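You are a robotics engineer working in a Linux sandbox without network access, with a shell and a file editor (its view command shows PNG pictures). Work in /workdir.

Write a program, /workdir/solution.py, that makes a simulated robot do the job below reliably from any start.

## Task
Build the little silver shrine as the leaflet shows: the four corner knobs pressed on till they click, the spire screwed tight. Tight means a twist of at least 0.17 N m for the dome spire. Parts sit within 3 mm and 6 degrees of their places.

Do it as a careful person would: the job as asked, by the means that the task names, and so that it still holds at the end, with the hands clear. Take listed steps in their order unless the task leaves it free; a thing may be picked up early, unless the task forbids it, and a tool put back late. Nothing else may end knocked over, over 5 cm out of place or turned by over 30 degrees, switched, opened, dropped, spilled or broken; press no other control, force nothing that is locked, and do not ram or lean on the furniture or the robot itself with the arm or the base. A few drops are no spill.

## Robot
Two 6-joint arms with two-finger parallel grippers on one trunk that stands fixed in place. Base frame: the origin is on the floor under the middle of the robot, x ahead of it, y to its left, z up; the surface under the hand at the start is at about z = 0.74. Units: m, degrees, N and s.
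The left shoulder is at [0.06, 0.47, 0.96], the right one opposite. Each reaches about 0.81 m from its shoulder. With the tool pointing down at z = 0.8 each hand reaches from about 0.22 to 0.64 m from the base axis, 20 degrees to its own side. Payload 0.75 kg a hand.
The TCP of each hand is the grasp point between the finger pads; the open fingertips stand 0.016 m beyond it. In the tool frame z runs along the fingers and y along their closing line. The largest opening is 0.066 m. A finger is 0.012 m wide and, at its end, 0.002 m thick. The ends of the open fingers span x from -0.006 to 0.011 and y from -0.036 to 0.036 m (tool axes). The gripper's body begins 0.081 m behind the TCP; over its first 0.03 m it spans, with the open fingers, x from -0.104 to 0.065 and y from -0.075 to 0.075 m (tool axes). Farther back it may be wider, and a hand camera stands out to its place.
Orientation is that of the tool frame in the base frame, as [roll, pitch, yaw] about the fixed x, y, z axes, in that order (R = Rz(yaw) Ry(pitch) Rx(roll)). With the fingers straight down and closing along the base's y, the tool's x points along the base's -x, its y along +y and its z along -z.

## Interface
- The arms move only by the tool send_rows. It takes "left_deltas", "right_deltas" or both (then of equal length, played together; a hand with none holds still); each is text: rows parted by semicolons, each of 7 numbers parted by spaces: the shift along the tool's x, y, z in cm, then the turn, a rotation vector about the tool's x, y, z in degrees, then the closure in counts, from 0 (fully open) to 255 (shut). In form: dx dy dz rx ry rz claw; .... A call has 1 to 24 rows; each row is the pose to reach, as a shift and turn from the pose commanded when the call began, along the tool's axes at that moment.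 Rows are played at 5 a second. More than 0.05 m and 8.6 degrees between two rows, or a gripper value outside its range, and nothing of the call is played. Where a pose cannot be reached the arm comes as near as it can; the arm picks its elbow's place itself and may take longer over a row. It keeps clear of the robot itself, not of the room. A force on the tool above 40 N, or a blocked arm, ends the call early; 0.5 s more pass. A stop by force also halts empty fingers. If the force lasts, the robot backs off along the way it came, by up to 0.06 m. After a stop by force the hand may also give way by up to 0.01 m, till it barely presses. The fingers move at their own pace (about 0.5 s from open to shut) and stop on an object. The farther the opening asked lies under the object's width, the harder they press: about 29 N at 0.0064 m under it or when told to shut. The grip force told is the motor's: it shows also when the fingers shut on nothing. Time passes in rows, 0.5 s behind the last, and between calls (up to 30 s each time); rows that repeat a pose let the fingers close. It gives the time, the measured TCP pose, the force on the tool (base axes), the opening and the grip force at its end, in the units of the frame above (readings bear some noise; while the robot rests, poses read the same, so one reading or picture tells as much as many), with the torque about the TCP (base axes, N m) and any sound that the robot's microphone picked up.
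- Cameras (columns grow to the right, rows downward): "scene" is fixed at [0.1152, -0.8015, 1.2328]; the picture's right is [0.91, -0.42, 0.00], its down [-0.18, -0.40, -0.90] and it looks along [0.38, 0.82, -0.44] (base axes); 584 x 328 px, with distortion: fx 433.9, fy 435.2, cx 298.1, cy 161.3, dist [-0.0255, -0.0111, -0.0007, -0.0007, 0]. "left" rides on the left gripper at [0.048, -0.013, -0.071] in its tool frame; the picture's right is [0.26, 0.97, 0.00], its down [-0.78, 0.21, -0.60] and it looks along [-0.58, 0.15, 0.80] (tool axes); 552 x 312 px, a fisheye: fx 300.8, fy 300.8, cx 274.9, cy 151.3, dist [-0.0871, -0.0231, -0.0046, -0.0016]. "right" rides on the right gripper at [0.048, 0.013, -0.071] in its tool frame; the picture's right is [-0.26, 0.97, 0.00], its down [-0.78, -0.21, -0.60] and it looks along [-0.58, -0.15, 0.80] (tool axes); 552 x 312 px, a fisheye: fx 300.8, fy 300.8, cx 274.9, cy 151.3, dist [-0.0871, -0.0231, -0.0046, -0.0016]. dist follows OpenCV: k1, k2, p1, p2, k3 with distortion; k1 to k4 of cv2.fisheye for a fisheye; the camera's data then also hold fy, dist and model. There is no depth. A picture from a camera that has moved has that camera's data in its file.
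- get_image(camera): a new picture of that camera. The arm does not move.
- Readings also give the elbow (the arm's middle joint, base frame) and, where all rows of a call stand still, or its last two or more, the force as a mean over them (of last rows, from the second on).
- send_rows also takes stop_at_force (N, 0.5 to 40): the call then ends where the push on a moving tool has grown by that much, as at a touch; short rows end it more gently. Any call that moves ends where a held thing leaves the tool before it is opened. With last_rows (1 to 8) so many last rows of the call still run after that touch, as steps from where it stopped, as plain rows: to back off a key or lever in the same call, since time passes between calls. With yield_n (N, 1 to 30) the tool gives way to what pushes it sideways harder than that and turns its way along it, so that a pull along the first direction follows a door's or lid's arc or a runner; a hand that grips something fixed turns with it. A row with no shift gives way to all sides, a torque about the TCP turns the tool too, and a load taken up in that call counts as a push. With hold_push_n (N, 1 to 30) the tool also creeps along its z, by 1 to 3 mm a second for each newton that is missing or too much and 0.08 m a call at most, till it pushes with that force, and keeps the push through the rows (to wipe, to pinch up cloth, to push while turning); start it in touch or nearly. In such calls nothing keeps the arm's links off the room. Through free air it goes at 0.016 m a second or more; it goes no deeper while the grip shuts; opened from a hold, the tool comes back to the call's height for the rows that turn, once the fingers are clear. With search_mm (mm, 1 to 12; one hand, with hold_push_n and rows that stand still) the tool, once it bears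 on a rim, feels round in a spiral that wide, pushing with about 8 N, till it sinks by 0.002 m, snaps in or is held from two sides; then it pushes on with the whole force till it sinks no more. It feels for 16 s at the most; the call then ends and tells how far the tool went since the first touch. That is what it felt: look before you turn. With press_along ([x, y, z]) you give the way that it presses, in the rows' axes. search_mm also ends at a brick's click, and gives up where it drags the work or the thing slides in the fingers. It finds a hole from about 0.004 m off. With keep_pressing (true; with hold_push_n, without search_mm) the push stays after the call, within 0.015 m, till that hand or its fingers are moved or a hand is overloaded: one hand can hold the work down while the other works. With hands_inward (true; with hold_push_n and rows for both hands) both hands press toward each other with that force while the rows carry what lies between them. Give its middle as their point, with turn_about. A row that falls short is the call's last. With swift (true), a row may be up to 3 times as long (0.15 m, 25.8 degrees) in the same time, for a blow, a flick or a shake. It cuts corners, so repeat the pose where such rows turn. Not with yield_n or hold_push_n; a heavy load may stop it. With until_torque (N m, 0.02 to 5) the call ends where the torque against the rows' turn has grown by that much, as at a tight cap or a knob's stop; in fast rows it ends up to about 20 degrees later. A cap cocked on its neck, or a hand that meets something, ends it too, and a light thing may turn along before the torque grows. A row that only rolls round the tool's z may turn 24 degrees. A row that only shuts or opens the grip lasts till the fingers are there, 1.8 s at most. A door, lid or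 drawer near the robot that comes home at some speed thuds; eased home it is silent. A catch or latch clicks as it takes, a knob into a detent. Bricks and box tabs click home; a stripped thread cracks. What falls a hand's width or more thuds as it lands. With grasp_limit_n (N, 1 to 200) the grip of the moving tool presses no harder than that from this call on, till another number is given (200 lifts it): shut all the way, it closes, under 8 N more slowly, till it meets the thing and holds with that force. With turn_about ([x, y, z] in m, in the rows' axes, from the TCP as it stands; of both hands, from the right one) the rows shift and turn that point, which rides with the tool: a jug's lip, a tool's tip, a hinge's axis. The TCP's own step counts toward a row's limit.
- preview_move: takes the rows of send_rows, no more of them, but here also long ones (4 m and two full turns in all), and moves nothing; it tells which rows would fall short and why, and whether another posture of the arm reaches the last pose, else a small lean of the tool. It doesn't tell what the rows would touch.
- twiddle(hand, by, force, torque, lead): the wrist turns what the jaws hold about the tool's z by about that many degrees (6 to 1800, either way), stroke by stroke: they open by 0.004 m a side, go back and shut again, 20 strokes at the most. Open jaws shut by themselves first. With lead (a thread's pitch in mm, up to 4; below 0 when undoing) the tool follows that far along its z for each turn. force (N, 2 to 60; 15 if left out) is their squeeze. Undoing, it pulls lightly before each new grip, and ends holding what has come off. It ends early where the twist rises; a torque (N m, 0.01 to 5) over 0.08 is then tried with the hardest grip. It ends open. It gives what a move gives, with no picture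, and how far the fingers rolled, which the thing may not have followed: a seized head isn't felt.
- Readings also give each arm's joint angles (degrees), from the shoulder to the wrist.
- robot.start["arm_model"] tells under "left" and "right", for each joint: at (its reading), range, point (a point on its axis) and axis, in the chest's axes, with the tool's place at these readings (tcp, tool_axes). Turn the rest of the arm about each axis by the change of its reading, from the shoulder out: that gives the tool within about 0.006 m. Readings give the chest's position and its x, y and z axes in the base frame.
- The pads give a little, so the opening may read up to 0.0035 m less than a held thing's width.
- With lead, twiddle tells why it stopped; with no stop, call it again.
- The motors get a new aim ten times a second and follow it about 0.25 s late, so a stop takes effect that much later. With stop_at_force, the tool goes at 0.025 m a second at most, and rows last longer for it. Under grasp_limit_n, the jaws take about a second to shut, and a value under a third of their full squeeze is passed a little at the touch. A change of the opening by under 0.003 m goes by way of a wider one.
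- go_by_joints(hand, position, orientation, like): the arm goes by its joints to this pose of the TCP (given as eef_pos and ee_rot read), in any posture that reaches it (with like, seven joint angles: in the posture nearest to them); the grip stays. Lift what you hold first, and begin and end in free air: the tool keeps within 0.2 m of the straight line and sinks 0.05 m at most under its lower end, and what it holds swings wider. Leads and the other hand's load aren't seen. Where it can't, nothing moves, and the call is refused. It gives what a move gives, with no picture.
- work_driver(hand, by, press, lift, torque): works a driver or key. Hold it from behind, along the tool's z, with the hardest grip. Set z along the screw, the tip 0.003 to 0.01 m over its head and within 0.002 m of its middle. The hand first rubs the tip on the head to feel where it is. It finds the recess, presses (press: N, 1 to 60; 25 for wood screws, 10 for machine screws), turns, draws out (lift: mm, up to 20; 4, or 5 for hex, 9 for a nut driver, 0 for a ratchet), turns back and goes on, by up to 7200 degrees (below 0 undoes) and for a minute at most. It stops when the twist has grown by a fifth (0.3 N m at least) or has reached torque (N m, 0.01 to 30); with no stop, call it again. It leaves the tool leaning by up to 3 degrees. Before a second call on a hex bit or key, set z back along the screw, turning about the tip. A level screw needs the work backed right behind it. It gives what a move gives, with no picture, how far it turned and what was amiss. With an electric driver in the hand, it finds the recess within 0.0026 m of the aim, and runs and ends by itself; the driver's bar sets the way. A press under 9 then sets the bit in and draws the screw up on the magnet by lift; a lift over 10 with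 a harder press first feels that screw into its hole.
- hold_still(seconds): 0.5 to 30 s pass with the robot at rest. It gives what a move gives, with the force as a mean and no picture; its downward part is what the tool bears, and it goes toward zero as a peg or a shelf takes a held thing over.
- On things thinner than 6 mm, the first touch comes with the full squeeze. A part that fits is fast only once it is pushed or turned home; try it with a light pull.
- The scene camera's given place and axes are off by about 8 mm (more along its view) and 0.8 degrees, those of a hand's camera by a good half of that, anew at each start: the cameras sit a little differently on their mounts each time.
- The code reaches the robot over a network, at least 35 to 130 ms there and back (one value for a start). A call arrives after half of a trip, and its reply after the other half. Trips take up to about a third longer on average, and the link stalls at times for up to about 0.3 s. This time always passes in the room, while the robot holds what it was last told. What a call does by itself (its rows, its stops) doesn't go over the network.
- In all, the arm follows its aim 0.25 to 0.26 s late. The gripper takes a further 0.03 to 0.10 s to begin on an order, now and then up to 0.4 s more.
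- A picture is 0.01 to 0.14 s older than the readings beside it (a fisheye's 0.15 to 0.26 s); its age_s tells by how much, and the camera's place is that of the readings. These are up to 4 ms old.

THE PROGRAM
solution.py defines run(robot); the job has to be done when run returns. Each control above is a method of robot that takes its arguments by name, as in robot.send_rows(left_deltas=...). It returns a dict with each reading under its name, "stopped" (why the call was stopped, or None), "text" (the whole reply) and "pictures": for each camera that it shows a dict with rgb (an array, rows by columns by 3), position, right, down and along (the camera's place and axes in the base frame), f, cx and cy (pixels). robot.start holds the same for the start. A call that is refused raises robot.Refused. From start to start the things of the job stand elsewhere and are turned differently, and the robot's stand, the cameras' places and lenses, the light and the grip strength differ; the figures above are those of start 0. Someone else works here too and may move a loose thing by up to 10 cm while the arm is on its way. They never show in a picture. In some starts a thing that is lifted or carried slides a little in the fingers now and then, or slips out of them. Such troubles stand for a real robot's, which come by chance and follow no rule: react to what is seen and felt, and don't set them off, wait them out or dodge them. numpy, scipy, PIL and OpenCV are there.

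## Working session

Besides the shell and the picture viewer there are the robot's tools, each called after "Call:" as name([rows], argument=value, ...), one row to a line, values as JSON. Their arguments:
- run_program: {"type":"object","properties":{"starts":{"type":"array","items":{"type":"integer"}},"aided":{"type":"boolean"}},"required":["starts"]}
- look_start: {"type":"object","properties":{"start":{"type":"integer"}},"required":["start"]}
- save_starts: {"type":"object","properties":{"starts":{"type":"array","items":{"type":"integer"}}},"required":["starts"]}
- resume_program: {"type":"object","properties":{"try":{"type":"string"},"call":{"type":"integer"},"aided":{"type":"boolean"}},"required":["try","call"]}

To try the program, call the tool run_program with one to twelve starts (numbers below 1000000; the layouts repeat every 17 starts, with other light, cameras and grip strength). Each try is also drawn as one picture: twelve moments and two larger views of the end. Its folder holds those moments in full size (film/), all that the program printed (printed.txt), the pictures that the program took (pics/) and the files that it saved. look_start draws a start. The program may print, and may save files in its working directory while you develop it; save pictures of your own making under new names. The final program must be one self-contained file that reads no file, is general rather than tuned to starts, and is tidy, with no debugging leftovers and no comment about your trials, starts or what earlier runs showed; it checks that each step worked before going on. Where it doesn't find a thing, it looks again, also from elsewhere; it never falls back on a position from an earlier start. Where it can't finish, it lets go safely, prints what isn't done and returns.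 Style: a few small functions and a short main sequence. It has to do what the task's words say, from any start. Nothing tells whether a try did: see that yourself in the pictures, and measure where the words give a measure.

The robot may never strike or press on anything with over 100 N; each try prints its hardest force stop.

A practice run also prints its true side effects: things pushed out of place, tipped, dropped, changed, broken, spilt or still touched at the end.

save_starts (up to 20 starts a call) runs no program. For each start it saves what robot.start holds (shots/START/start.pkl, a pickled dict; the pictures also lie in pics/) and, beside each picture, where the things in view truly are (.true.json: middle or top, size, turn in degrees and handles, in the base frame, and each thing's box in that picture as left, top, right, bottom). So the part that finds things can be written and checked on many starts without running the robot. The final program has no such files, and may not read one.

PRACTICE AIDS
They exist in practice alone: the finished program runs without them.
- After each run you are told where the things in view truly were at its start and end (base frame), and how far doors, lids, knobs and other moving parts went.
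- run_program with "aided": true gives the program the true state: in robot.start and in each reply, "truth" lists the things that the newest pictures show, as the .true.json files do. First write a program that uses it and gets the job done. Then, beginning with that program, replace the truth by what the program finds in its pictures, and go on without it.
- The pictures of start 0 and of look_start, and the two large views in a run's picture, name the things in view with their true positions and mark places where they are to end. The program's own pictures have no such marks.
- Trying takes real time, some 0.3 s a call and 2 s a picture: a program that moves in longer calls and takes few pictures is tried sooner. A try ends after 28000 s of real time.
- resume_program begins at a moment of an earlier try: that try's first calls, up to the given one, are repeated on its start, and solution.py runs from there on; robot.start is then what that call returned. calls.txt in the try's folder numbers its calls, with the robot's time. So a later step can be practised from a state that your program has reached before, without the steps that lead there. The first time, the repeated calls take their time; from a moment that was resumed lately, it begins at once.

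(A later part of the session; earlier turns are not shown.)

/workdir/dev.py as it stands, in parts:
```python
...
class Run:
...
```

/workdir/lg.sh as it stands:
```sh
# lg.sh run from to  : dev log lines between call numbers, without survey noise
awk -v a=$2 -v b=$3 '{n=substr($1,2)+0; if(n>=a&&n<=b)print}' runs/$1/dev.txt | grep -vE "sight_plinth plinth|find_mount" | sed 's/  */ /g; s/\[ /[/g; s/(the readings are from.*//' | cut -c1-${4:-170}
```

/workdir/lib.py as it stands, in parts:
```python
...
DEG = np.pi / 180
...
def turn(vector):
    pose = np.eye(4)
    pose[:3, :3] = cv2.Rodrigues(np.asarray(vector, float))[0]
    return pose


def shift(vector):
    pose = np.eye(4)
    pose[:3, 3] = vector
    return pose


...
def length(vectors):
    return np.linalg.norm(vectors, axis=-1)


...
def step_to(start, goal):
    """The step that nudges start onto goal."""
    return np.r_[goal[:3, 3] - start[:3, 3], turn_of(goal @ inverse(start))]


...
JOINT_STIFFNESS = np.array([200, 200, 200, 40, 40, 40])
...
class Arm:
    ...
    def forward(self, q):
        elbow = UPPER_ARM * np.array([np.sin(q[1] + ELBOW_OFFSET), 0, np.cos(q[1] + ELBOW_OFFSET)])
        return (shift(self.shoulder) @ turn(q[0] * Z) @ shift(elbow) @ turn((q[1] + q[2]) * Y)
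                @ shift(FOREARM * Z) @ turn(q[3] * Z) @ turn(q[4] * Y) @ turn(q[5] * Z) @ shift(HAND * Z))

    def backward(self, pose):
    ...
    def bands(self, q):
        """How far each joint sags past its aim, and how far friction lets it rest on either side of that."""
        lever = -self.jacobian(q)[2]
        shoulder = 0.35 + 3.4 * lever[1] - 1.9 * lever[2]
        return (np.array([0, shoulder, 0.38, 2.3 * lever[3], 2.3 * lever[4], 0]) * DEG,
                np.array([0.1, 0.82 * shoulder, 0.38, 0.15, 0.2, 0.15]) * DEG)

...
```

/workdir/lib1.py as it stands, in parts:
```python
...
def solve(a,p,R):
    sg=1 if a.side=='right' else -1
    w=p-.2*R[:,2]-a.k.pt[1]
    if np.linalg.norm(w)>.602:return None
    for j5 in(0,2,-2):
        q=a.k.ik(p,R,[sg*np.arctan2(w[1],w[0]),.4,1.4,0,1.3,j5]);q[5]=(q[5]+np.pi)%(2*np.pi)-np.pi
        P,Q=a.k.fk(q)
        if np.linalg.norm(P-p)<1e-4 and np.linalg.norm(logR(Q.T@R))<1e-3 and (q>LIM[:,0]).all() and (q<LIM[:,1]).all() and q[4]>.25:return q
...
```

```bash
cd /workdir; bash lg.sh 011_start13 758 99999 170 | grep -vE "^\[[0-9]*\] (plinth|roof|pillar|dome|arched|lotus|side|corner|spire|right|left) " | head -70; echo; bash lg.sh 011_start1 845 99999 170 | grep -vE "^\[[0-9]*\] (plinth|roof|pillar|dome|arched|lotus|side|corner|spire|right|left) " | head -70
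```

```text
[758] see_base roof 0.85 0.25 [0.87 0.17 -0.29 -0.36 0.14 -0.07]
[758] check_seated spire 0.95 1.00 [1.4 1.57 -0.88 -0.77 0.62 -0.14]
[758] seated [0.418, -0.162, 0.964] TRUE [0.412, -0.165, 0.963] y-8.0 t0 TRUE [0.421, -0.166, 0.771] y86.0 t0
[758] == screw t=1406
[760] roll 87.9 [418.13 -162.9 976.86] [1.4 0.8 -1.3] [0.09 -0.03 -0.02] open 41.1 {}
[762] centre_on_spire spire 0.81 1.00 [-0.4 -0.46 -0.94 -0.25 0.41 0.03]
[763] roll -87.6 [418.24 -163.2 977.36] [-3.9 -3.5 -3.1] [0.15 -0.12 0.03] open 41.1 {}
[765] centre_on_spire spire 0.65 1.00 [-1.48 1.85 -0.19 -0.3 0.3 0.01]
[771] shut 23.3 [0.88 0.02 0.29 -0.47 0.14 -0.14] [-3.4 -3.4 3.3]
[773] roll 87.4 [417.25 -159.76 957.59] [1.8 2.9 11. ] [-0.27 0.22 0.04] open 23.2 {'until_torque': 0.08}
[776] roll -87.3 [417.96 -159.47 957.72] [4.1 2.7 1.1] [-0.04 0.14 -0.04] open 41.4 {}
[780] roll 87.2 [419.05 -161.48 956.86] [0.3 -1. 9.2] [-0.35 0.13 0.02] open 22.8 {'until_torque': 0.08}
[783] roll -87.5 [419.64 -161.79 957.05] [1.6 0.8 1.1] [-0.11 0.14 -0.01] open 40.9 {}
[787] roll 87.2 [418.13 -159.98 956.47] [-0.9 1.5 8.8] [-0.3 0.25 0.01] open 23.0 {'until_torque': 0.08}
[790] roll -87.3 [418.63 -159.98 956.67] [0.8 0. -0.4] [0.01 0.06 -0.02] open 40.9 {}
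[794] roll 87.6 [419.21 -160.6 955.72] [-2. -2.1 8.1] [0. 0.07 0.06] open 23.4 {'until_torque': 0.08}
[797] roll -87.4 [419.82 -161. 956.13] [1.6 1.6 -0.1] [0.02 -0.06 -0.04] open 41.6 {}
[801] roll 87.6 [418.48 -160.1 955.31] [-3.9 -1.5 7. ] [-0.22 0.15 0.04] open 23.4 {'until_torque': 0.08}
[804] roll -87.2 [418.98 -159.9 955.52] [2.3 1.8 0.2] [-0.14 0.14 -0.04] open 41.1 {}
[808] roll 87.8 [419.06 -160.21 954.69] [-4.4 -3.4 6.2] [0.08 -0.15 0.03] open 23.8 {'until_torque': 0.08}
[811] roll -87.9 [419.78 -159.72 954.53] [4.3 3.6 1.7] [-0.08 0.17 -0.04] open 40.7 {}
[815] roll 87.4 [419.03 -159.62 953.67] [-3.6 -1.5 8. ] [-0.17 0.08 0.09] open 23.8 {'until_torque': 0.08}
[818] roll -87.5 [419.53 -159.03 953.59] [2.1 1.8 1.3] [-0.04 0.12 -0.03] open 41.1 {}
[822] roll 87.5 [419.5 -159.14 952.26] [-1.4 -2.5 8.7] [-0.19 0.04 0.03] open 23.7 {'until_torque': 0.08}
[825] roll -87.7 [420.31 -159.35 952.77] [-1.4 -1.4 -2. ] [0.12 -0.14 0.06] open 41.0 {}
[829] # send_rows stopped in row 7 (right hand): the torque grew by the amount asked; the commanded pose is now the measured one []
[829] roll -41.1 [419.58 -159.05 952.14] [-3.1 -3. -0.1] [0.12 -0.18 -0.12] open 22.7 {'until_torque': 0.08}
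[833] roll -87.7 [419.78 -159.05 952.43] [2.1 2.2 0. ] [-0.11 0.12 -0.02] open 40.9 {}
[837] # send_rows stopped in row 15 (right hand): the torque grew by the amount asked; the commanded pose is now the measured one []
[837] roll -63.1 [419.16 -159.24 951.8 ] [-4.3 -4.9 0.3] [0.22 -0.16 0.03] open 22.9 {'until_torque': 0.2}
[843] END t=1579

[845] == screw t=1590
[847] roll 87.9 [405.4 -232.19 979.19] [-0.8 -0.5 0.1] [-0.12 0.06 -0.01] open 40.8 {}
[849] centre_on_spire spire 0.68 1.00 [-1.02 -0.81 -1.86 0.05 0.01 -0.03]
[850] roll -87.4 [405.6 -232.59 979.38] [1.6 -0.4 0.3] [-0.02 -0.1 0. ] open 40.8 {}
[852] centre_on_spire spire 0.59 1.00 [-1.88 1.02 -1.29 -0.18 0.07 -0.07]
[857] shut 23.8 [0.37 1.27 -1.02 -0.38 0.53 -0.08] [-1.1 -0.3 6.7]
[859] roll 87.2 [403.21 -231.31 955.55] [-3.3 -2.4 4.4] [0.16 -0.07 0.01] open 23.8 {'until_torque': 0.08}
[862] roll -87.5 [403.21 -231.31 955.95] [-1.5 -1.9 -1.5] [0.03 -0.07 0.04] open 41.0 {}
[866] roll 87.6 [403. -230.6 955.53] [0.7 0. 7.9] [0.04 0.19 0.05] open 24.0 {'until_torque': 0.08}
[869] roll -87.4 [403.52 -231.31 956.24] [-0.6 -0.4 -0.6] [-0.06 0.11 -0.04] open 40.9 {}
[873] roll 87.3 [403.61 -231.21 955.61] [-3.4 -3.3 3.9] [0.19 -0.19 0.06] open 24.1 {'until_torque': 0.08}
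[876] roll -87.5 [403.72 -231.52 956.01] [1. 0.7 -0.4] [-0.05 0.07 -0.01] open 40.8 {}
[880] roll 87.5 [403.32 -230.62 955.11] [-2.8 -1.1 5.3] [0.13 -0.1 0.07] open 23.0 {'until_torque': 0.08}
[883] roll -87.7 [403.52 -230.52 955.9 ] [-1.1 -1. -2.4] [0. -0.09 0.03] open 41.0 {}
[887] roll 87.3 [403.92 -230.83 954.89] [-2.6 -2.9 3.9] [0.23 -0.23 0.09] open 23.1 {'until_torque': 0.08}
[890] roll -87.3 [404.23 -231.03 955.29] [-0.5 -0.9 -1.2] [-0.01 0.11 -0.03] open 41.0 {}
[894] roll 87.2 [404.02 -230.43 954.48] [-4.4 -2.4 2.2] [0.15 -0.24 0.04] open 23.3 {'until_torque': 0.08}
[897] roll -87.4 [404.33 -230.83 954.88] [-0.5 -0.6 -1.1] [0.04 -0.01 0. ] open 41.2 {}
[901] roll 87.4 [403.72 -230.63 954.15] [-2.9 -1.6 4. ] [0.04 -0.02 0.03] open 23.4 {'until_torque': 0.08}
[904] roll -87.4 [404.72 -231.43 954.85] [-2.1 -1.9 -1.9] [0.06 -0.13 0.04] open 41.4 {}
[908] roll 87.6 [404.01 -230.22 954.35] [-4.7 -2.6 4.6] [0.1 0.02 0.03] open 23.5 {'until_torque': 0.08}
[911] roll -87.7 [404.91 -229.82 955.07] [-0.6 -0.6 -2. ] [0.08 -0.16 -0.01] open 40.4 {}
[915] # send_rows stopped in row 6 (right hand): the torque grew by the amount asked; the commanded pose is now the measured one []
[915] roll -52.3 [404.81 -230.02 954.94] [-3. -1.4 -0.7] [0.05 -0.19 -0.18] open 24.0 {'until_torque': 0.08}
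[919] roll -87.2 [405.21 -230.41 955.35] [-1. -0.5 -1.9] [0.09 -0.12 -0.01] open 40.8 {}
[923] # send_rows stopped in row 8 (right hand): the torque grew by the amount asked; the commanded pose is now the measured one []
[923] roll -75.8 [404.81 -230.21 955.54] [-2.9 -1.8 -0.2] [0.11 -0.23 0. ] open 23.9 {'until_torque': 0.2}
[929] END t=1765
```

```bash
cd /workdir; for s in 0 1 2 6 8 9 10 13; do echo "=== $s"; grep -E "heard|!!|stopped in|== (regrip|screw)" runs/011_start$s/dev.txt | sed 's/  */ /g; s/(the readings are from.*//; s/; the commanded pose.*\[/ [/' | cut -c1-130 | awk '{printf "%s | ", $0} END {print ""}' | sed 's/# send_rows None //g; s/== regrip corner knob/regrip/g; s/heard: //g' | cut -c1-2600; done
```

```text
=== 0
[153] !! in next_move Trouble('no side railing was found within reach') | [258] # send_rows stopped in row 5 (right hand): the force on the tool passed its limit at 40 N  | [258] !! in slide Trouble('the right arm was stopped: stopped in row 5 (right hand): the force on the tool passed its limit at 40  | [260] # send_rows stopped in row 4 (right hand): the force on the tool passed its limit at 40 N  | [260] !! in slide Trouble('the right arm was stopped: stopped in row 4 (right hand): the force on the tool passed its limit at 40  | [313] # send_rows stopped in row 6 (right hand): the force on the tool passed its limit at 40 N  | [313] !! in slide Trouble('the right arm was stopped: stopped in row 6 (right hand): the force on the tool passed its limit at 40  | [315] # send_rows stopped in row 4 (right hand): the force on the tool passed its limit at 40 N  | [315] !! in slide Trouble('the right arm was stopped: stopped in row 4 (right hand): the force on the tool passed its limit at 40  | [400] !! in next_move Trouble('no side railing was found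 within reach') | [458] # send_rows stopped in row 4 (right hand): the force on the tool passed its limit at 40 N  | [458] !! in set_in Trouble('the right arm was stopped: stopped in row 4 (right hand): the force on the tool passed its limit at 40 | [460] !! in best_spin Trouble('there is no room to set the side railing down') | [571] !! in next_move Trouble('no side railing was found within reach') | [657] !! in next_move Trouble('no side railing was found within reach') | [745] !! in next_move Trouble('no side railing was found within reach') | 
=== 1
[150] !! in next_move Trouble('no side railing was found within reach') | [374] # send_rows stopped in row 6 (right hand): the force on the tool passed its limit at 40 N  | [374] !! in set_in Trouble('the right arm was stopped: stopped in row 6 (right hand): the force on the tool passed its limit at 40 | [477] ['snap'] | [500] ['snap'] | [525] ['pop, pop'] | [533] ['snap'] | [536] ['pop'] | [569] ['snap'] | [574] regrip | [583] ['snap'] | [586] regrip | [594] ['snap'] | [597] regrip | [606] ['snap'] | [678] ['pop, pop, pop, pop'] | [683] regrip | [692] ['snap'] | [697] ['pop'] | [698] regrip | [707] ['snap'] | [713] regrip | [723] ['snap'] | [726] regrip | [736] ['snap'] | [741] ['pop, pop, pop'] | [742] !! in click_knobs Trouble('a knob would not click') | [785] regrip | [799] ['snap'] | [805] regrip | [815] ['snap'] | [821] regrip | [831] ['snap'] | [834] regrip | [842] ['snap'] | [845] == screw t=1590 | [915] # send_rows stopped in row 6 (right hand): the torque grew by the amount asked [] | [923] # send_rows stopped in row 8 (right hand): the torque grew by the amount asked [] | 
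=== 2
[362] !! in set_in Trouble('the roof would not go in') | [466] ['thud'] | [505] ['thud'] | [528] ['snap'] | [553] ['snap'] | [558] regrip | [567] !! in take_hold Trouble('the fingers missed the corner knob') | [610] regrip | [625] !! in take_hold Trouble('the fingers missed the corner knob') | [668] regrip | [677] !! in take_hold Trouble('the fingers missed the corner knob') | [720] regrip | [729] !! in take_hold Trouble('the fingers missed the corner knob') | [772] regrip | [781] !! in take_hold Trouble('the fingers missed the corner knob') | [824] regrip | [833] !! in take_hold Trouble('the fingers missed the corner knob') | [876] regrip | [889] !! in take_hold Trouble('the fingers missed the corner knob') | 
=== 6
[61] !! in take_hold Trouble('the fingers missed the centre pin') | [221] !! in next_move Trouble('no side railing was found within reach') | [278] # send_rows stopped in row 3 (right hand): the force on the tool passed its limit at 40 N  | [278] !! in set_in Trouble('the right arm was stopped: stopped in row 3 (right hand): the force on the tool passed its limit at 40 | [334] # send_rows stopped in row 6 (right hand): the force on the tool passed its limit at 40 N  | [334] !! in slide Trouble('the right arm was stopped: stopped in row 6 (right hand): the force on the tool passed its limit at 40  | [336] # send_rows stopped in row 6 (right hand): the force on the tool passed its limit at 40 N  | [336] !! in slide Trouble('the right arm was stopped: stopped in row 6 (right hand): the force on the tool passed its limit at 40  | [435] # send_rows stopped in row 5 (right hand): the force on the tool passed its limit at 40 N  | [435] !! in slide Trouble('the right arm was stopped: stopped in row 5 (right hand): the force on the tool passed its limit at 40  |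 [437] # send_rows stopped in row 5 (right hand): the force on the tool passed its limit at 40 N  | [437] !! in slide Trouble('the right arm was stopped: stopped in row 5 (right hand): the force on the tool passed its limit at 40  | [489] # send_rows stopped in row 5 (right hand): the force on the tool passed its limit at 40 N  | [489] !! in slide Trouble('the right arm was stopped: stopped in row 5 (right hand): the force on the tool passed its limit at 40  | [491] # send_rows stopped in row 5 (right hand): the force on the tool passed its limit at 40 N  | [491] !! in slide Trouble('the right arm was stopped: stopped in row 5 (right hand): the force on the tool passed its limit at 40  | [546] # send_rows stopped in row 5 (right hand): the force on the tool passed its limit at 40 N  | [546] !! in slide Trouble('the right arm was stopped: stopped in row 5 (right hand): the force on the tool passed its limit at 40  | [548] # send_rows stopped in row 4 (right hand): the force on the tool passed its limit at 40 N  | [548] !! in slide Trouble('the right arm was stopped: stopped in row 4 (right hand): the force on the tool passed its limit at 40  | [633] !! in next_move Trouble('no side railing was found within reach') | 
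=== 8
[283] # send_rows stopped in row 6 (right hand): the arm was blocked [] | [283] !! in set_in Trouble('the right arm was stopped: stopped in row 6 (right hand): the arm was blocked; the commanded pose is n | [286] # send_rows stopped in row 4 (right hand): the force on the tool passed its limit at 40 N  | [388] ['snap'] | [414] ['snap'] | [443] ['snap'] | [464] ['snap'] | [496] ['pop, pop, pop, pop'] | [508] regrip | [517] ['snap'] | [523] regrip | [537] ['snap'] | [540] regrip | [548] ['snap'] | [551] regrip | [560] ['snap'] | [605] == screw t=1078 | [612] !! in screw_tight Trouble('the spire is not on its stud') | [656] == screw t=1167 | [665] !! in screw_tight Trouble('the spire is not on its stud') | [709] == screw t=1265 | [783] # send_rows stopped in row 3 (right hand): the torque grew by the amount asked [] | [791] # send_rows stopped in row 11 (right hand): the torque grew by the amount asked [] | 
=== 9
[306] # send_rows stopped in row 5 (right hand): the arm was blocked [] | [306] !! in set_in Trouble('the right arm was stopped: stopped in row 5 (right hand): the arm was blocked; the commanded pose is n | [308] !! in best_spin Trouble('there is no room to set the roof down') | [309] # send_rows stopped in row 5 (right hand): the force on the tool passed its limit at 40 N  | [309] !! in best_spin Trouble('there is no room to set the roof down') | [309] !! in best_spin Trouble('there is no room to set the roof down') | [311] # send_rows stopped in row 5 (right hand): the force on the tool passed its limit at 40 N  | [313] # send_rows stopped in row 4 (right hand): the force on the tool passed its limit at 40 N  | [313] !! in best_spin Trouble('there is no room to set the roof down') | [431] ['snap'] | [454] ['snap'] | [488] ['pop, pop'] | [519] ['snap'] | [523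] ['pop'] | [524] ['snap'] | [546] ['snap'] | [551] regrip | [563] ['snap'] | [566] regrip | [574] ['snap'] | [634] ['pop, pop, pop, pop'] | [639] regrip | [649] ['snap'] | [652] regrip | [668] ['snap'] | [674] regrip | [686] ['snap'] | [687] ['pop'] | [688] ['pop, pop'] | [689] regrip | [699] ['snap'] | [702] !! in click_knobs Trouble('a knob would not click') | [745] regrip | [753] ['snap, pop'] | [757] ['pop'] | [759] regrip | [771] ['snap'] | [776] ['pop'] | [777] regrip | [784] ['snap'] | [787] regrip | [797] ['snap'] | [800] !! in click_knobs Trouble('a knob would not click') | [843] regrip | [852] ['snap'] | [857] ['pop'] | [858] regrip | [868] ['snap'] | [871] regrip | [883] ['pop, pop, pop'] | [884] regrip | [891] ['snap'] | [897] !! in click_knobs Trouble('a knob would not click') | [940] regrip | [953] ['pop'] | [954] ['snap'] | [955] ['pop'] | [957] regrip | [966] ['snap'] | [970] ['pop'] | [972] regrip | [981] ['snap'] | [984] regrip | [993] ['snap'] | [996] !! in click_knobs Trouble('a knob would not click') | [1039] regrip | [1052] ['pop'] | [1053] regrip | [1063] ['snap'] | [1066] regrip | [1078] ['pop, pop'] | [1079] regrip | [1087] ['snap'] | [1093] !! in click_knobs Trouble('a knob would not click') | [1136] regrip | [1145] ['pop'] | [1146] ['snap'] | [1148] ['pop'] | [1149] regrip | [1159] ['snap'] | [1163] ['pop'] | [1165] regrip | [1176] ['snap'] | [1179] regrip | [1190] ['snap'] | [1195] ['pop, pop'] | [1196] !! in click_knobs Trouble('a knob would not click') | [1239] regrip | [1254] regrip | [1261] ['snap'] | [1266] ['pop'] | [1267] regrip | [1275] ['snap'] | [1278] regrip | [1287] ['snap'] | [1289] ['pop'] | [1290] !! in click_knobs Trouble('a knob would not click') | 
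=== 10
[315] ['snap'] | [347] ['snap'] | [374] ['snap'] | [403] ['snap'] | [442] !! in pick Trouble('the spire slipped out') | [516] == screw t=862 | [587] # send_rows stopped in row 4 (right hand): the torque grew by the amount asked [] | [595] ['pop'] | [602] # send_rows stopped in row 6 (right hand): the torque grew by the amount asked ['pop'] | [607] regrip | [620] regrip | [635] regrip | [643] ['pop, pop'] | [643] !! in take_hold Trouble('the fingers missed the corner knob') | [686] regrip | [695] ['snap'] | [701] regrip | [710] ['snap'] | [715] ['pop'] | [716] regrip | [725] ['snap'] | [728] regrip | [736] ['pop'] | [737] ['snap'] | [740] !! in click_knobs Trouble('a knob would not click') | [784] regrip | [794] ['snap'] | [800] regrip | [809] ['snap'] | 
=== 13
[323] # send_rows stopped in row 4 (right hand): the force on the tool passed its limit at 40 N  | [323] !! in set_in Trouble('the right arm was stopped: stopped in row 4 (right hand): the force on the tool passed its limit at 40 | [445] ['snap'] | [472] ['pop'] | [505] !! in set_in Trouble('the corner knob would not go in') | [557] regrip | [571] ['snap'] | [591] ['snap'] | [620] ['snap'] | [654] ['snap'] | [758] == screw t=1406 | [829] # send_rows stopped in row 7 (right hand): the torque grew by the amount asked [] | [837] # send_rows stopped in row 15 (right hand): the torque grew by the amount asked [] | 
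```

```bash
cd /workdir; bash lg.sh 011_start8 268 290; echo; bash lg.sh 011_start13 305 326; echo;  bash lg.sh 011_start1 360 376; echo; bash lg.sh 011_start9 290 314
```

```text
[269] see_base plinth 0.78 0.51 [0.4 -0.04 -0.64 -0.33 0.26 0.14]
[269] check_seated pillar 0.67 0.90 [0.14 0.61 -1.13 -0.28 0.42 0.05]
[269] seated [0.356, -0.198, 0.833] TRUE [0.358, -0.197, 0.834] y-75.0 t0 TRUE [0.386, -0.15, 0.771] y-90.0 t0
[269] == roof right onto plinth from [452. 63. 752.] to [393. -151. 875.] cost 5.0 skew 0 lean 24/24 t=469 cpu 2
[271] see_base plinth 0.64 0.06 [-1.91 -1.45 0.17 -0.01 0.1 1.1 ]
[273] fit_from roof 0.86 0.72 [-0.38 -2.4 -0.82 -0.26 0.07 3.23]
[273] fit_from roof 0.86 0.72 [-0.38 -2.4 -0.82 -0.26 0.07 3.23]
[273] loose [0.452, 0.061, 0.786] TRUE [0.454, 0.062, 0.787] y-4.0 t0
[280] shut 51.3 [1.17 1.37 0.73 0.39 -0.47 -0.01] [-4. -5.8 5.1]
[282] see_held roof 0.69 0.62 [0.07 0.03 -0.76 0.03 0.47 0.38]
[282] see_held roof 0.69 0.62 [0.06 0.04 -0.77 0.03 0.47 0.38]
[282] held at [4.65 -0. 9.55] open 51.3
[283] # send_rows stopped in row 6 (right hand): the arm was blocked; the commanded pose is now the measured one []
[283] !! in set_in Trouble('the right arm was stopped: stopped in row 6 (right hand): the arm was blocked; the commanded pose is now the measured one')
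[283] LET GO
[286] # send_rows stopped in row 4 (right hand): the force on the tool passed its limit at 40 N 
[290] see_held roof 0.77 0.62 [0.1 0.02 -0. 0.01 -0.05 0.04]
[290] see_held roof 0.77 0.62 [0.1 0.02 -0. 0.01 -0.05 0.04]
[290] held at [4.76 0.02 9.54] open 51.3

[307] see_base plinth 0.74 0.61 [-0.03 -0.44 -0.46 -0.81 -0.53 0. ]
[307] check_seated pillar 0.61 1.00 [0.19 0.21 0.36 -0.43 1.21 -0.23]
[307] seated [0.376, -0.208, 0.833] TRUE [0.372, -0.21, 0.834] y-64.0 t0 TRUE [0.421, -0.166, 0.771] y86.0 t0
[307] == roof right onto plinth from [478. 85. 752.] to [415. -162. 875.] cost 10.4 skew 0 lean 31/31 t=576 cpu 2
[309] see_base plinth 0.72 0.06 [-1.26 0.89 0.31 0.01 0.15 -0.23]
[311] fit_from roof 0.74 0.77 [-0.72 3.45 -3. -0.37 -0.07 1.07]
[311] fit_from roof 0.74 0.77 [-0.72 3.45 -3. -0.37 -0.07 1.07]
[311] loose [0.477, 0.089, 0.784] TRUE [0.475, 0.085, 0.787] y-90.0 t0
[320] shut 51.2 [-0.39 -0.06 0.15 -0.15 -0.01 -0.13] [-6.1 -7.9 6.2]
[322] see_held roof 0.84 0.65 [0.73 0.02 -1.82 0.15 0.19 0.24]
[322] see_held roof 0.85 0.65 [0.73 0.02 -1.84 0.16 0.19 0.25]
[322] held at [2.97 0.02 8.5 ] open 51.2
[323] # send_rows stopped in row 4 (right hand): the force on the tool passed its limit at 40 N 
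[323] !! in set_in Trouble('the right arm was stopped: stopped in row 4 (right hand): the force on the tool passed its limit at 40 N 
[323] LET GO

[361] see_base plinth 0.73 0.46 [-0.1 0.59 0.56 -0.85 -0.7 0.13]
[361] check_seated pillar 0.53 0.89 [0.74 -0.33 -1.58 0.55 1.11 -0.1 ]
[361] seated [0.346, -0.255, 0.834] TRUE [0.34, -0.259, 0.834] y-91.0 t0 TRUE [0.398, -0.227, 0.771] y165.0 t0
[361] == roof right onto plinth from [526. 45. 752.] to [400. -231. 876.] cost 9.7 skew 0 lean 31/31 t=697 cpu 2
[363] see_base plinth 0.81 0.01 [-0.01 -0.26 0.02 0.04 0.05 -0.07]
[365] fit_from roof 0.77 0.73 [-0.28 -4.11 -2.78 -0.43 0.12 -2.99]
[365] fit_from roof 0.77 0.73 [-0.28 -4.11 -2.78 -0.43 0.12 -2.99]
[365] loose [0.526, 0.041, 0.784] TRUE [0.521, 0.039, 0.787] y4.0 t0
[371] shut 49.8 [0.3 0.43 -0.8 0.15 0.02 -0.16] [-3. -3.8 5.1]
[373] see_held roof 0.76 0.60 [0.33 0.06 -0.85 0.15 -0.02 -0.08]
[373] see_held roof 0.75 0.60 [0.33 0.06 -0.85 0.15 -0.02 -0.09]
[373] held at [3.1 0.1 8.3] open 50.0
[374] # send_rows stopped in row 6 (right hand): the force on the tool passed its limit at 40 N 
[374] !! in set_in Trouble('the right arm was stopped: stopped in row 6 (right hand): the force on the tool passed its limit at 40 N 
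[374] LET GO

[290] see_base plinth 0.62 0.50 [-0.16 0.13 -1.74 -0.54 -0.05 -0.2 ]
[290] check_seated pillar 0.39 0.90 [0.3 0.35 -0.86 0.34 0.55 0.03]
[290] seated [0.404, -0.141, 0.833] TRUE [0.402, -0.143, 0.834] y-63.0 t0 TRUE [0.439, -0.088, 0.771] y-169.0 t0
[290] == roof right onto plinth from [476. 87. 752.] to [443. -95. 874.] cost 10.3 skew 0 lean 31/31 t=516 cpu 0
[292] see_base plinth 0.65 0.01 [-0.33 0.26 -0.05 0.01 -0.01 0.05]
[294] fit_from roof 0.68 0.72 [-2.06 -0.15 -0.69 0.18 0.29 0.58]
[294] fit_from roof 0.68 0.72 [-2.06 -0.15 -0.69 0.18 0.29 0.58]
[294] loose [0.475, 0.087, 0.786] TRUE [0.475, 0.085, 0.787] y-90.0 t0
[303] shut 51.0 [-0.92 0.37 -0.46 -0.08 0.08 0.34] [-9.6 -11.9 3.5]
[305] see_held roof 0.71 0.56 [0.15 -0.03 -0.11 0.36 -0.17 0.38]
[305] see_held roof 0.71 0.56 [0.15 -0.03 -0.11 0.36 -0.17 0.39]
[305] held at [2.23 -0.01 9.29] open 51.0
[306] # send_rows stopped in row 5 (right hand): the arm was blocked; the commanded pose is now the measured one []
[306] !! in set_in Trouble('the right arm was stopped: stopped in row 5 (right hand): the arm was blocked; the commanded pose is now the measured one')
[306] LET GO
[308] !! in best_spin Trouble('there is no room to set the roof down')
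[309] # send_rows stopped in row 5 (right hand): the force on the tool passed its limit at 40 N 
[309] !! in best_spin Trouble('there is no room to set the roof down')
[309] !! in best_spin Trouble('there is no room to set the roof down')
[311] # send_rows stopped in row 5 (right hand): the force on the tool passed its limit at 40 N 
[313] # send_rows stopped in row 4 (right hand): the force on the tool passed its limit at 40 N 
[313] !! in best_spin Trouble('there is no room to set the roof down')
```

```bash
cd /workdir; export OMP_NUM_THREADS=1; cat > q1.py <<'E'
from dev import *
import sys
for s in (0,1,6,8,9,13):
    R=Run(f'011_start{s}');L=[l for l in R.L if l['call'] in('send_rows','go_by_joints')]
    for a,l in zip(L,L[1:]):
        r=l['reply']
        if r.get('stopped') and 'torque' not in r['stopped']:
            rows=np.array([[float(x) for x in t.split()] for t in l['args']['right_deltas'].split(';')])
            d=np.diff(np.vstack([np.zeros(7),rows]),axis=0)
            print(s,l['n'],r['stopped'][:17],r['stopped'][30:60],'q0',np.array(a['reply']['right_joint angles'])[[0,1,3,4,5,6]].round(),'q',np.array(r['right_joint angles'])[[0,1,3,4,5,6]].round(),'F',r['right_contact_force'],'steps cm',length(d[:7,:3]).round(1),'deg',length(d[:7,3:6]).round())
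R=Run('011_start8');print([l for l in R.L if l['n']==283 and l['call']=='send_rows'][0]['reply']['text'])
R=Run('011_start13');print([l for l in R.L if l['n']==323 and l['call']=='send_rows'][0]['reply']['text'])
E
python3 q1.py
```

```text
0 258 stopped in row 5   the force on the tool passed  q0 [ 30.  66.  40.  36.  52. 107.] q [ 30.  65.  41.  35.  52. 107.] F [2.8, 2.7, -3.4] steps cm [3.8 0.6 0.6 0.6 0.  0.  1.6] deg [2. 0. 0. 0. 0. 0. 1.]
0 260 stopped in row 4   the force on the tool passed  q0 [ 30.  65.  41.  35.  52. 106.] q [ 31.  65.  41.  35.  52. 106.] F [1.7, 1.6, -2.0] steps cm [2.2 0.6 0.6 1.2 0.  0.  2.1] deg [1. 0. 0. 1. 0. 0. 2.]
0 313 stopped in row 6   the force on the tool passed  q0 [ 30.  66.  40.  36.  52. 105.] q [ 30.  66.  40.  36.  53. 106.] F [2.3, 2.9, -2.5] steps cm [3.5 0.6 0.6 0.6 0.  0.  1.6] deg [2. 0. 0. 0. 0. 0. 1.]
0 315 stopped in row 4   the force on the tool passed  q0 [ 30.  66.  40.  35.  53. 106.] q [ 30.  65.  41.  35.  53. 106.] F [-7.2, -3.4, -4.0] steps cm [2.2 0.6 0.6 0.6 0.  0.  1.6] deg [1. 0. 0. 0. 0. 0. 1.]
0 458 stopped in row 4   the force on the tool passed  q0 [ 33.  60.  48.  25.  45. 112.] q [ 33.  60.  48.  23.  48. 115.] F [6.6, 3.3, 1.0] steps cm [3.1 2.9 2.9 1.8 1.3 1.3 1.3] deg [1. 0. 0. 8. 7. 7. 7.]
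1 374 stopped in row 6   the force on the tool passed  q0 [48. 64. 41.  1. 47. -3.] q [47. 63. 40.  0. 56. -2.] F [-6.8, -6.7, -2.0] steps cm [2.7 2.7 3.4 3.6 2.4 2.5 2.6] deg [1. 1. 0. 0. 3. 2. 2.]
6 278 stopped in row 3   the force on the tool passed  q0 [ 29.  65.  45.  44.  35. 103.] q [ 29.  64.  46.  43.  36. 102.] F [3.5, -0.9, 0.1] steps cm [3.3 4.4 3.8 3.8 1.8 1.1 1.1] deg [1. 1. 0. 0. 8. 7. 7.]
6 334 stopped in row 6   the force on the tool passed  q0 [ 30.  66.  42.  32.  36. 112.] q [ 30.  65.  42.  31.  37. 111.] F [7.7, 4.7, -3.2] steps cm [4.2 0.6 0.6 0.6 0.  0.  1.7] deg [3. 0. 0. 0. 0. 0. 1.]
6 336 stopped in row 6   the force on the tool passed  q0 [ 30.  65.  42.  31.  37. 110.] q [ 31.  65.  43.  30.  38. 111.] F [8.9, 4.6, -5.0] steps cm [2.3 0.6 0.6 0.6 0.  0.  1.7] deg [1. 1. 0. 0. 0. 0. 1.]
6 435 stopped in row 5   the force on the tool passed  q0 [ 30.  66.  42.  33.  37. 111.] q [ 30.  65.  43.  32.  37. 111.] F [8.4, 4.5, -4.4] steps cm [3.9 0.6 0.6 0.6 0.  0.  1.7] deg [2. 0. 0. 0. 0. 0. 1.]
6 437 stopped in row 5   the force on the tool passed  q0 [ 30.  65.  43.  32.  37. 110.] q [ 30.  64.  44.  31.  37. 110.] F [5.2, 4.0, -2.2] steps cm [2.3 0.6 0.6 0.6 0.  0.  1.7] deg [1. 1. 0. 0. 0. 0. 1.]
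6 489 stopped in row 5   the force on the tool passed  q0 [27. 66. 45. 56. 38. 92.] q [27. 66. 46. 56. 38. 91.] F [3.9, 3.1, 0.4] steps cm [1.6 0.6 0.6 0.6 0.  0.  1.7] deg [1. 0. 0. 0. 0. 0. 1.]
6 491 stopped in row 5   the force on the tool passed  q0 [27. 66. 46. 56. 38. 91.] q [27. 65. 47. 54. 38. 91.] F [3.0, 2.3, -3.5] steps cm [2.3 0.6 0.6 0.6 0.  0.  1.7] deg [1. 0. 0. 0. 0. 0. 1.]
6 546 stopped in row 5   the force on the tool passed  q0 [ 28.  67.  41.  45.  41. 101.] q [ 28.  67.  41.  44.  41. 100.] F [5.2, 2.0, -3.1] steps cm [4.2 0.6 0.6 0.6 0.  0.  1.7] deg [2. 0. 0. 0. 0. 0. 1.]
6 548 stopped in row 4   the force on the tool passed  q0 [28. 67. 41. 45. 41. 99.] q [28. 66. 42. 44. 41. 99.] F [3.8, 2.4, -3.5] steps cm [2.3 0.6 0.6 0.6 0.  0.  1.7] deg [1. 1. 0. 0. 0. 0. 1.]
8 283 stopped in row 6   the arm was blocked; the comm q0 [53. 59. 46.  2. 49. -3.] q [53. 58. 39.  1. 64. -2.] F [3.3, 4.3, -1.6] steps cm [2.9 2.9 3.8 3.8 3.9 1.6 1.4] deg [1. 1. 0. 0. 0. 7. 7.]
8 286 stopped in row 4   the force on the tool passed  q0 [53. 58. 36.  1. 68. -2.] q [54. 57. 42.  3. 68. -7.] F [-5.7, -9.9, -3.0] steps cm [4.6 2.3 2.1 2.2 2.3 2.5 2.6] deg [1. 7. 6. 6. 6. 5. 5.]
9 306 stopped in row 5   the arm was blocked; the comm q0 [ 51.  65.  39.   9.  48. -15.] q [ 51.  64.  39.   8.  55. -14.] F [2.3, 1.4, -1.5] steps cm [2.5 2.5 3.1 2.9 3.9 3.1 1.2] deg [1. 1. 0. 1. 1. 1. 7.]
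9 309 stopped in row 5   the force on the tool passed  q0 [ 51.  62.  38.   8.  58. -13.] q [ 51.  62.  36.   7.  67. -13.] F [1.4, 1.9, -0.8] steps cm [2.9 2.9 3.9 1.6 2.  2.4 2. ] deg [1. 1. 0. 1. 0. 1. 0.]
9 311 stopped in row 5   the force on the tool passed  q0 [ 51.  62.  36.   7.  67. -13.] q [ 51.  62.  35.   7.  75. -12.] F [-2.3, -2.3, -0.6] steps cm [2.7 2.7 4.4 1.7 2.  0.7 0.7] deg [0. 0. 1. 1. 0. 7. 7.]
9 313 stopped in row 4   the force on the tool passed  q0 [ 51.  62.  36.   7.  75. -12.] q [ 51.  59.  38.   7.  79. -12.] F [6.9, 7.6, -0.4] steps cm [4.2 2.9 3.3 1.7 1.5 1.4 1.4] deg [1. 0. 1. 8. 7. 7. 7.]
13 323 stopped in row 4   the force on the tool passed  q0 [ 52.  66.  35.   4.  50. -12.] q [ 52.  66.  38.   3.  52. -11.] F [5.6, 8.4, -1.4] steps cm [2.4 2.4 4.  3.5 2.5 2.7 2.9] deg [0. 0. 1. 0. 1. 0. 0.]
time_s: 494.9
left_eef_pos: [0.2721, 0.4162, 1.0579]
left_ee_rot: [-178.2, 1.2, -178.2]
left_contact_force: [0.0, -0.7, -0.2]
left_wrist_torque: [0.01, 0.0, -0.01]
left_gripper_width: 0.0658
left_grasp_force: 0.0
left_joint angles: [12.9, -27.7, 0.0, 116.9, 1.4, 89.3, 14.7]
left_elbow: [-0.0242, 0.4917, 1.2531]
right_eef_pos: [0.446, 0.0539, 0.8421]
right_ee_rot: [179.4, 19.5, -125.0]
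right_contact_force: [3.3, 4.3, -1.6]
right_wrist_torque: [-0.07, 0.12, 0.03]
right_gripper_width: 0.0513
right_grasp_force: 33.1
right_joint angles: [53.3, 58.3, 0.0, 38.7, 1.3, 63.6, -2.3]
right_elbow: [0.232, -0.2398, 1.0687]
right joints allow a turn about the tool's z of: [170.0, -170.0]
chest position: [0.0, 0.0, 0.9601]
chest axes: [[1.0, 0.0, 0.0], [0.0, 1.0, 0.0], [0.0, 0.0, 1.0]]
stops so far: 1
stopped in row 6 (right hand): the arm was blocked; the commanded pose is now the measured one
time_s: 602.0
left_eef_pos: [0.2748, 0.421, 1.0549]
left_ee_rot: [178.9, 2.0, 179.7]
left_contact_force: [0.8, 0.8, -0.2]
left_wrist_torque: [0.0, -0.03, 0.0]
left_gripper_width: 0.0659
left_grasp_force: 0.1
left_joint angles: [14.2, -27.5, 0.0, 117.3, -1.5, 88.5, 13.8]
left_elbow: [-0.0207, 0.4906, 1.2528]
right_eef_pos: [0.4637, 0.0686, 0.7807]
right_ee_rot: [-178.2, 24.7, -117.4]
right_contact_force: [5.6, 8.4, -1.4]
right_wrist_torque: [-0.17, 0.03, -0.01]
right_gripper_width: 0.0512
right_grasp_force: 32.6
right_joint angles: [52.4, 65.5, 0.0, 37.7, 3.1, 52.3, -11.2]
right_elbow: [0.2396, -0.2345, 1.0278]
right joints allow a turn about the tool's z of: [180.0, -160.0]
chest position: [-0.0001, -0.0002, 0.96]
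chest axes: [[1.0, 0.0, 0.0], [0.0, 1.0, 0.0], [0.0, 0.0, 1.0]]
stops so far: 1, the hardest at 40 N
stopped in row 4 (right hand): the force on the tool passed its limit at 40 N (the readings are from after the stop); the commanded pose is now the measured one
```

```bash
cd /workdir; export OMP_NUM_THREADS=1; cat > q2.py <<'E'
from dev import *
def J6(a,q):
    T=a.forward(q);return np.array([step_to(T,a.forward(q+1e-5*e))/1e-5 for e in np.eye(6)]).T
def rd(a,r):
    p=shift(r[a.side+'_eef_pos']);p[:3,:3]=Rotation.from_euler('xyz',r[a.side+'_ee_rot'],degrees=True).as_matrix();return a.backward(p)
rowsout=[];stat=[]
for s in (0,1,2,6,8,9,10,13):
    R=Run(f'011_start{s}');a=R.arms['right'];aim=None;q=None
    for l in R.L:
        if l['call']=='go_by_joints' and l['args']['hand']=='right':
            aim=shift(l['args']['position']);aim[:3,:3]=Rotation.from_euler('xyz',l['args']['orientation'],degrees=True).as_matrix();q=rd(a,l['reply'])
        if l['call']=='send_rows' and 'right_deltas' in l['args']:
            rows=np.array([[float(x) for x in t.split()] for t in l['args']['right_deltas'].split(';')])
            A=[aim@shift(r[:3]/100)@turn(r[3:6]*DEG) for r in rows];Q=np.array([a.backward(aim)]+[a.backward(x) for x in A]);r=l['reply'];q1=rd(a,r)
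            # play model
            cur=q.copy();best=(0,);
            for k,qa in enumerate(Q[1:]):
                sag,fr=a.bands(cur);cur=np.clip(cur,qa+sag-fr,qa+sag+fr);tau=JOINT_STIFFNESS*(qa+sag-cur)
                F=length(np.linalg.solve(J6(a,cur).T,tau)[:3])
                if F>best[0]:best=(F,k+1,cur[1]/DEG,cur[2]/DEG,tau[1],tau[2],(Q[k+1]-Q[k])[1]/DEG,(Q[k+1]-Q[k])[2]/DEG)
            if len(best)>1:rowsout.append((s,l['n'],*best,r['right_gripper_width']*1000*(r['right_grasp_force']>5),str(r['stopped'])[:60]))
            if not r['stopped']:
                sag,fr=a.bands(q1);tau=J6(a,q1).T@np.r_[r['right_contact_force'],r['right_wrist_torque']];stat.append((*(Q[-1]+sag-q1)/DEG,*tau,*q1/DEG,r['right_gripper_width']*1000*(r['right_grasp_force']>5),*fr/DEG))
            aim=A[-1];q=q1
rowsout.sort(key=lambda r:-r[2])
for r in rowsout[:70]:print(*('%.1f'%x if isinstance(x,float) else x for x in r))
print('others stopped');[print(*('%.1f'%x if isinstance(x,float) else x for x in r)) for r in rowsout[70:] if 'stopped' in r[-1] and 'torque' not in r[-1]]
S=np.array(stat);np.save('/tmp/S.npy',S)
for j in range(6):
    m=S[:,18]==0;c=np.polyfit(S[m,j],S[m,6+j],1);print(j,c,np.std(S[m,6+j]-np.polyval(c,S[m,j])))
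E
python3 q2.py
```

```text
13 313 71.8 4 68.5 33.7 5.6 -1.3 0.0 0.0 0.0 None
13 319 70.7 1 69.0 34.1 5.6 -1.3 0.2 -0.0 0.0 None
13 321 69.3 1 68.5 33.7 -5.6 1.3 -3.9 0.4 51.2 None
8 105 65.3 3 53.7 34.6 5.2 -1.3 0.9 -1.5 0.0 None
9 306 63.4 6 49.9 35.2 -5.4 1.3 -3.8 1.7 51.1 stopped in row 5 (right hand): the arm was blocked; the comm
13 323 63.2 1 64.8 35.9 -5.6 1.3 -3.4 2.4 51.2 stopped in row 4 (right hand): the force on the tool passed 
9 126 62.6 4 64.4 36.3 5.4 -1.3 0.0 0.0 0.0 None
9 417 62.5 5 50.2 34.3 5.0 -1.3 0.0 0.0 14.1 None
9 972 62.5 9 49.1 34.7 4.9 -1.3 0.0 0.0 0.0 None
9 777 62.4 9 49.0 34.7 4.9 -1.3 0.0 0.0 0.0 None
9 368 61.5 4 51.7 35.4 5.0 -1.3 4.5 -7.7 0.0 None
9 640 61.3 3 39.8 34.2 -4.6 1.3 -0.0 0.8 0.0 None
9 1165 60.9 9 48.8 35.3 4.9 -1.3 0.0 0.0 0.0 None
9 1255 60.6 4 39.9 34.3 -4.8 1.3 -3.4 1.1 0.0 None
9 871 60.6 9 48.8 35.4 4.9 -1.3 0.0 0.0 0.0 None
9 311 60.6 4 52.6 35.8 -5.3 1.3 -2.1 1.0 51.0 stopped in row 5 (right hand): the force on the tool passed 
9 309 60.0 4 53.9 36.4 -5.4 1.3 -2.3 1.5 51.0 stopped in row 5 (right hand): the force on the tool passed 
9 297 59.7 4 65.9 38.4 5.6 -1.3 0.0 0.0 0.0 None
9 1267 59.6 9 48.5 35.8 4.9 -1.3 0.0 0.0 0.0 None
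9 132 59.5 1 61.7 36.5 -5.3 1.3 -3.0 1.3 2.4 None
9 578 59.5 1 45.5 35.7 4.8 -1.3 2.1 -7.8 0.0 None
8 114 59.3 6 49.9 37.0 -5.1 1.3 -1.1 2.7 2.6 None
9 638 59.2 8 42.8 35.4 4.7 -1.3 0.0 0.0 0.0 None
9 1139 59.2 17 42.5 35.4 4.7 -1.3 4.1 -4.8 0.0 None
9 121 59.1 15 52.8 36.2 5.1 -1.3 1.3 -2.1 0.0 None
9 943 59.0 17 42.5 35.5 4.7 -1.3 4.1 -4.8 0.0 None
9 301 59.0 1 65.8 38.8 5.6 -1.3 1.6 0.0 0.0 None
8 288 58.9 4 50.0 36.3 -5.2 1.3 -2.8 2.4 51.3 None
9 1256 58.8 16 43.3 34.4 4.6 -1.3 3.9 -1.8 0.0 None
9 302 58.5 1 66.2 38.8 5.6 -1.3 0.2 0.0 0.0 None
9 1066 58.5 9 48.2 36.3 4.8 -1.3 0.0 0.0 0.0 None
1 540 58.4 10 46.1 35.6 4.9 -1.3 3.1 -5.5 0.0 None
10 408 58.3 8 45.4 35.5 4.6 -1.3 5.4 -8.9 0.0 None
9 748 58.1 17 42.2 35.9 4.7 -1.3 4.1 -4.8 0.0 None
9 1055 58.0 16 43.1 34.7 4.6 -1.3 4.0 -1.9 0.0 None
13 326 57.9 3 57.2 37.9 -5.5 1.3 -3.8 2.4 51.2 None
9 1151 57.8 16 46.6 35.1 4.7 -1.3 4.2 -1.7 0.0 None
8 381 57.8 5 51.1 36.7 -5.1 1.3 -4.3 3.4 14.4 None
2 107 57.8 4 65.6 39.1 5.5 -1.3 0.0 0.0 0.0 None
2 119 57.7 4 51.9 37.3 -5.4 1.3 -4.6 2.6 2.6 None
9 1150 57.7 24 38.9 35.8 4.6 -1.3 0.0 -0.1 0.0 None
9 313 57.7 4 52.4 37.6 -5.1 1.3 0.0 1.3 51.0 stopped in row 4 (right hand): the force on the tool passed 
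9 304 57.6 1 66.0 38.3 -5.6 1.3 -3.5 0.2 51.0 None
6 278 57.5 5 53.2 38.3 -5.5 1.3 -0.2 1.2 5.6 stopped in row 3 (right hand): the force on the tool passed 
9 641 57.4 1 38.9 36.1 -4.7 1.3 -0.0 0.1 0.0 None
9 1042 57.2 19 46.3 35.7 4.8 -1.3 4.2 -2.0 0.0 None
8 371 57.2 5 53.8 37.2 4.9 -1.3 6.0 -8.3 0.0 None
9 846 57.1 17 42.0 36.3 4.7 -1.3 4.1 -4.7 0.0 None
9 760 57.1 3 42.2 36.2 -4.9 1.3 -4.3 2.8 0.0 None
9 187 57.1 22 44.5 36.8 4.8 -1.3 2.2 -3.6 13.8 None
0 246 57.0 4 65.4 39.6 5.5 -1.3 0.0 0.0 0.0 None
9 860 57.0 1 38.6 35.5 -4.6 1.3 -0.0 -0.0 0.0 None
9 761 56.9 1 38.7 36.1 -4.6 1.3 0.0 -0.0 0.0 None
1 377 56.8 3 55.9 38.2 -5.4 1.3 -3.3 1.8 50.0 None
9 654 56.6 16 46.2 35.6 4.7 -1.3 4.2 -2.1 0.0 None
2 519 56.5 6 50.1 38.0 -5.1 1.3 -1.2 2.8 14.7 None
2 508 56.5 13 45.7 36.0 4.8 -1.3 4.1 -1.1 0.0 None
9 378 56.3 4 52.7 37.5 -5.2 1.3 -4.8 3.8 51.4 None
0 257 56.3 1 66.0 40.0 5.5 -1.3 0.0 0.0 2.6 None
0 256 56.3 1 65.8 40.0 5.5 -1.3 0.2 0.0 0.0 None
9 859 56.1 2 42.1 36.6 -4.9 1.3 -4.2 2.4 0.0 None
9 1054 56.1 3 41.9 36.6 -4.9 1.3 -4.3 3.1 0.0 None
9 958 55.7 3 38.8 36.3 -4.8 1.3 -3.4 1.1 0.0 None
9 1242 55.6 17 41.7 36.9 4.7 -1.3 4.0 -4.7 0.0 None
0 255 55.6 1 65.0 40.0 5.5 -1.3 1.1 0.0 0.0 None
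0 308 55.6 3 65.2 40.3 5.5 -1.3 0.0 0.0 0.0 None
9 872 55.6 1 44.8 36.8 -4.9 1.3 -5.4 1.7 0.0 None
1 367 55.5 3 65.1 40.3 5.6 -1.3 0.0 0.0 0.0 None
9 973 55.3 1 44.7 37.0 -4.9 1.3 -5.8 2.6 0.0 None
2 117 55.2 1 65.8 38.9 -5.5 1.3 -3.4 0.1 2.5 None
others stopped
8 283 53.2 6 47.4 39.4 -5.3 1.3 -2.2 4.8 51.3 stopped in row 6 (right hand): the arm was blocked; the comm
0 315 53.1 1 65.0 40.3 -5.5 1.3 -2.2 0.5 2.8 stopped in row 4 (right hand): the force on the tool passed 
0 313 53.0 1 65.6 40.1 -5.5 1.3 -3.2 0.2 2.8 stopped in row 6 (right hand): the force on the tool passed 
0 258 52.5 1 65.2 40.4 -5.5 1.3 -4.0 1.2 2.6 stopped in row 5 (right hand): the force on the tool passed 
6 546 51.7 1 66.7 41.2 -5.6 1.3 -3.7 0.3 4.5 stopped in row 5 (right hand): the force on the tool passed 
0 260 51.5 1 64.6 41.0 -5.5 1.3 -2.2 0.5 2.7 stopped in row 4 (right hand): the force on the tool passed 
6 548 51.4 2 65.5 41.8 -5.6 1.3 -0.7 0.2 4.2 stopped in row 4 (right hand): the force on the tool passed 
6 334 50.4 1 65.1 42.2 -5.7 1.3 -3.8 0.5 5.6 stopped in row 6 (right hand): the force on the tool passed 
6 336 50.3 2 63.9 42.9 -5.6 1.3 -0.7 0.1 5.0 stopped in row 6 (right hand): the force on the tool passed 
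6 435 49.3 1 64.9 42.9 -5.6 1.3 -4.0 1.2 5.6 stopped in row 5 (right hand): the force on the tool passed 
6 437 49.2 2 63.6 43.6 -5.6 1.3 -0.7 0.1 4.8 stopped in row 5 (right hand): the force on the tool passed 
8 286 48.5 2 50.6 43.6 -5.3 1.3 -4.2 8.9 51.3 stopped in row 4 (right hand): the force on the tool passed 
1 374 46.8 5 49.3 45.6 -5.5 1.3 -5.6 9.3 50.0 stopped in row 6 (right hand): the force on the tool passed 
6 489 45.4 1 65.6 45.6 -5.6 1.3 -1.9 0.7 5.1 stopped in row 5 (right hand): the force on the tool passed 
0 458 44.9 4 53.1 45.7 -5.4 1.3 -0.5 1.8 2.6 stopped in row 4 (right hand): the force on the tool passed 
6 491 44.5 1 64.9 46.3 -5.6 1.3 -2.4 0.7 4.6 stopped in row 5 (right hand): the force on the tool passed 
0 [-0.36  0.01] 0.3025024145235396
1 [-0.6   0.28] 0.827216239416458
2 [-0.83  0.21] 1.3433489458587684
3 [-0.1  0. ] 0.1177896985608504
4 [-0.97  0.06] 0.8431032136598247
5 [-0.02  0.  ] 0.026614780610393084
```

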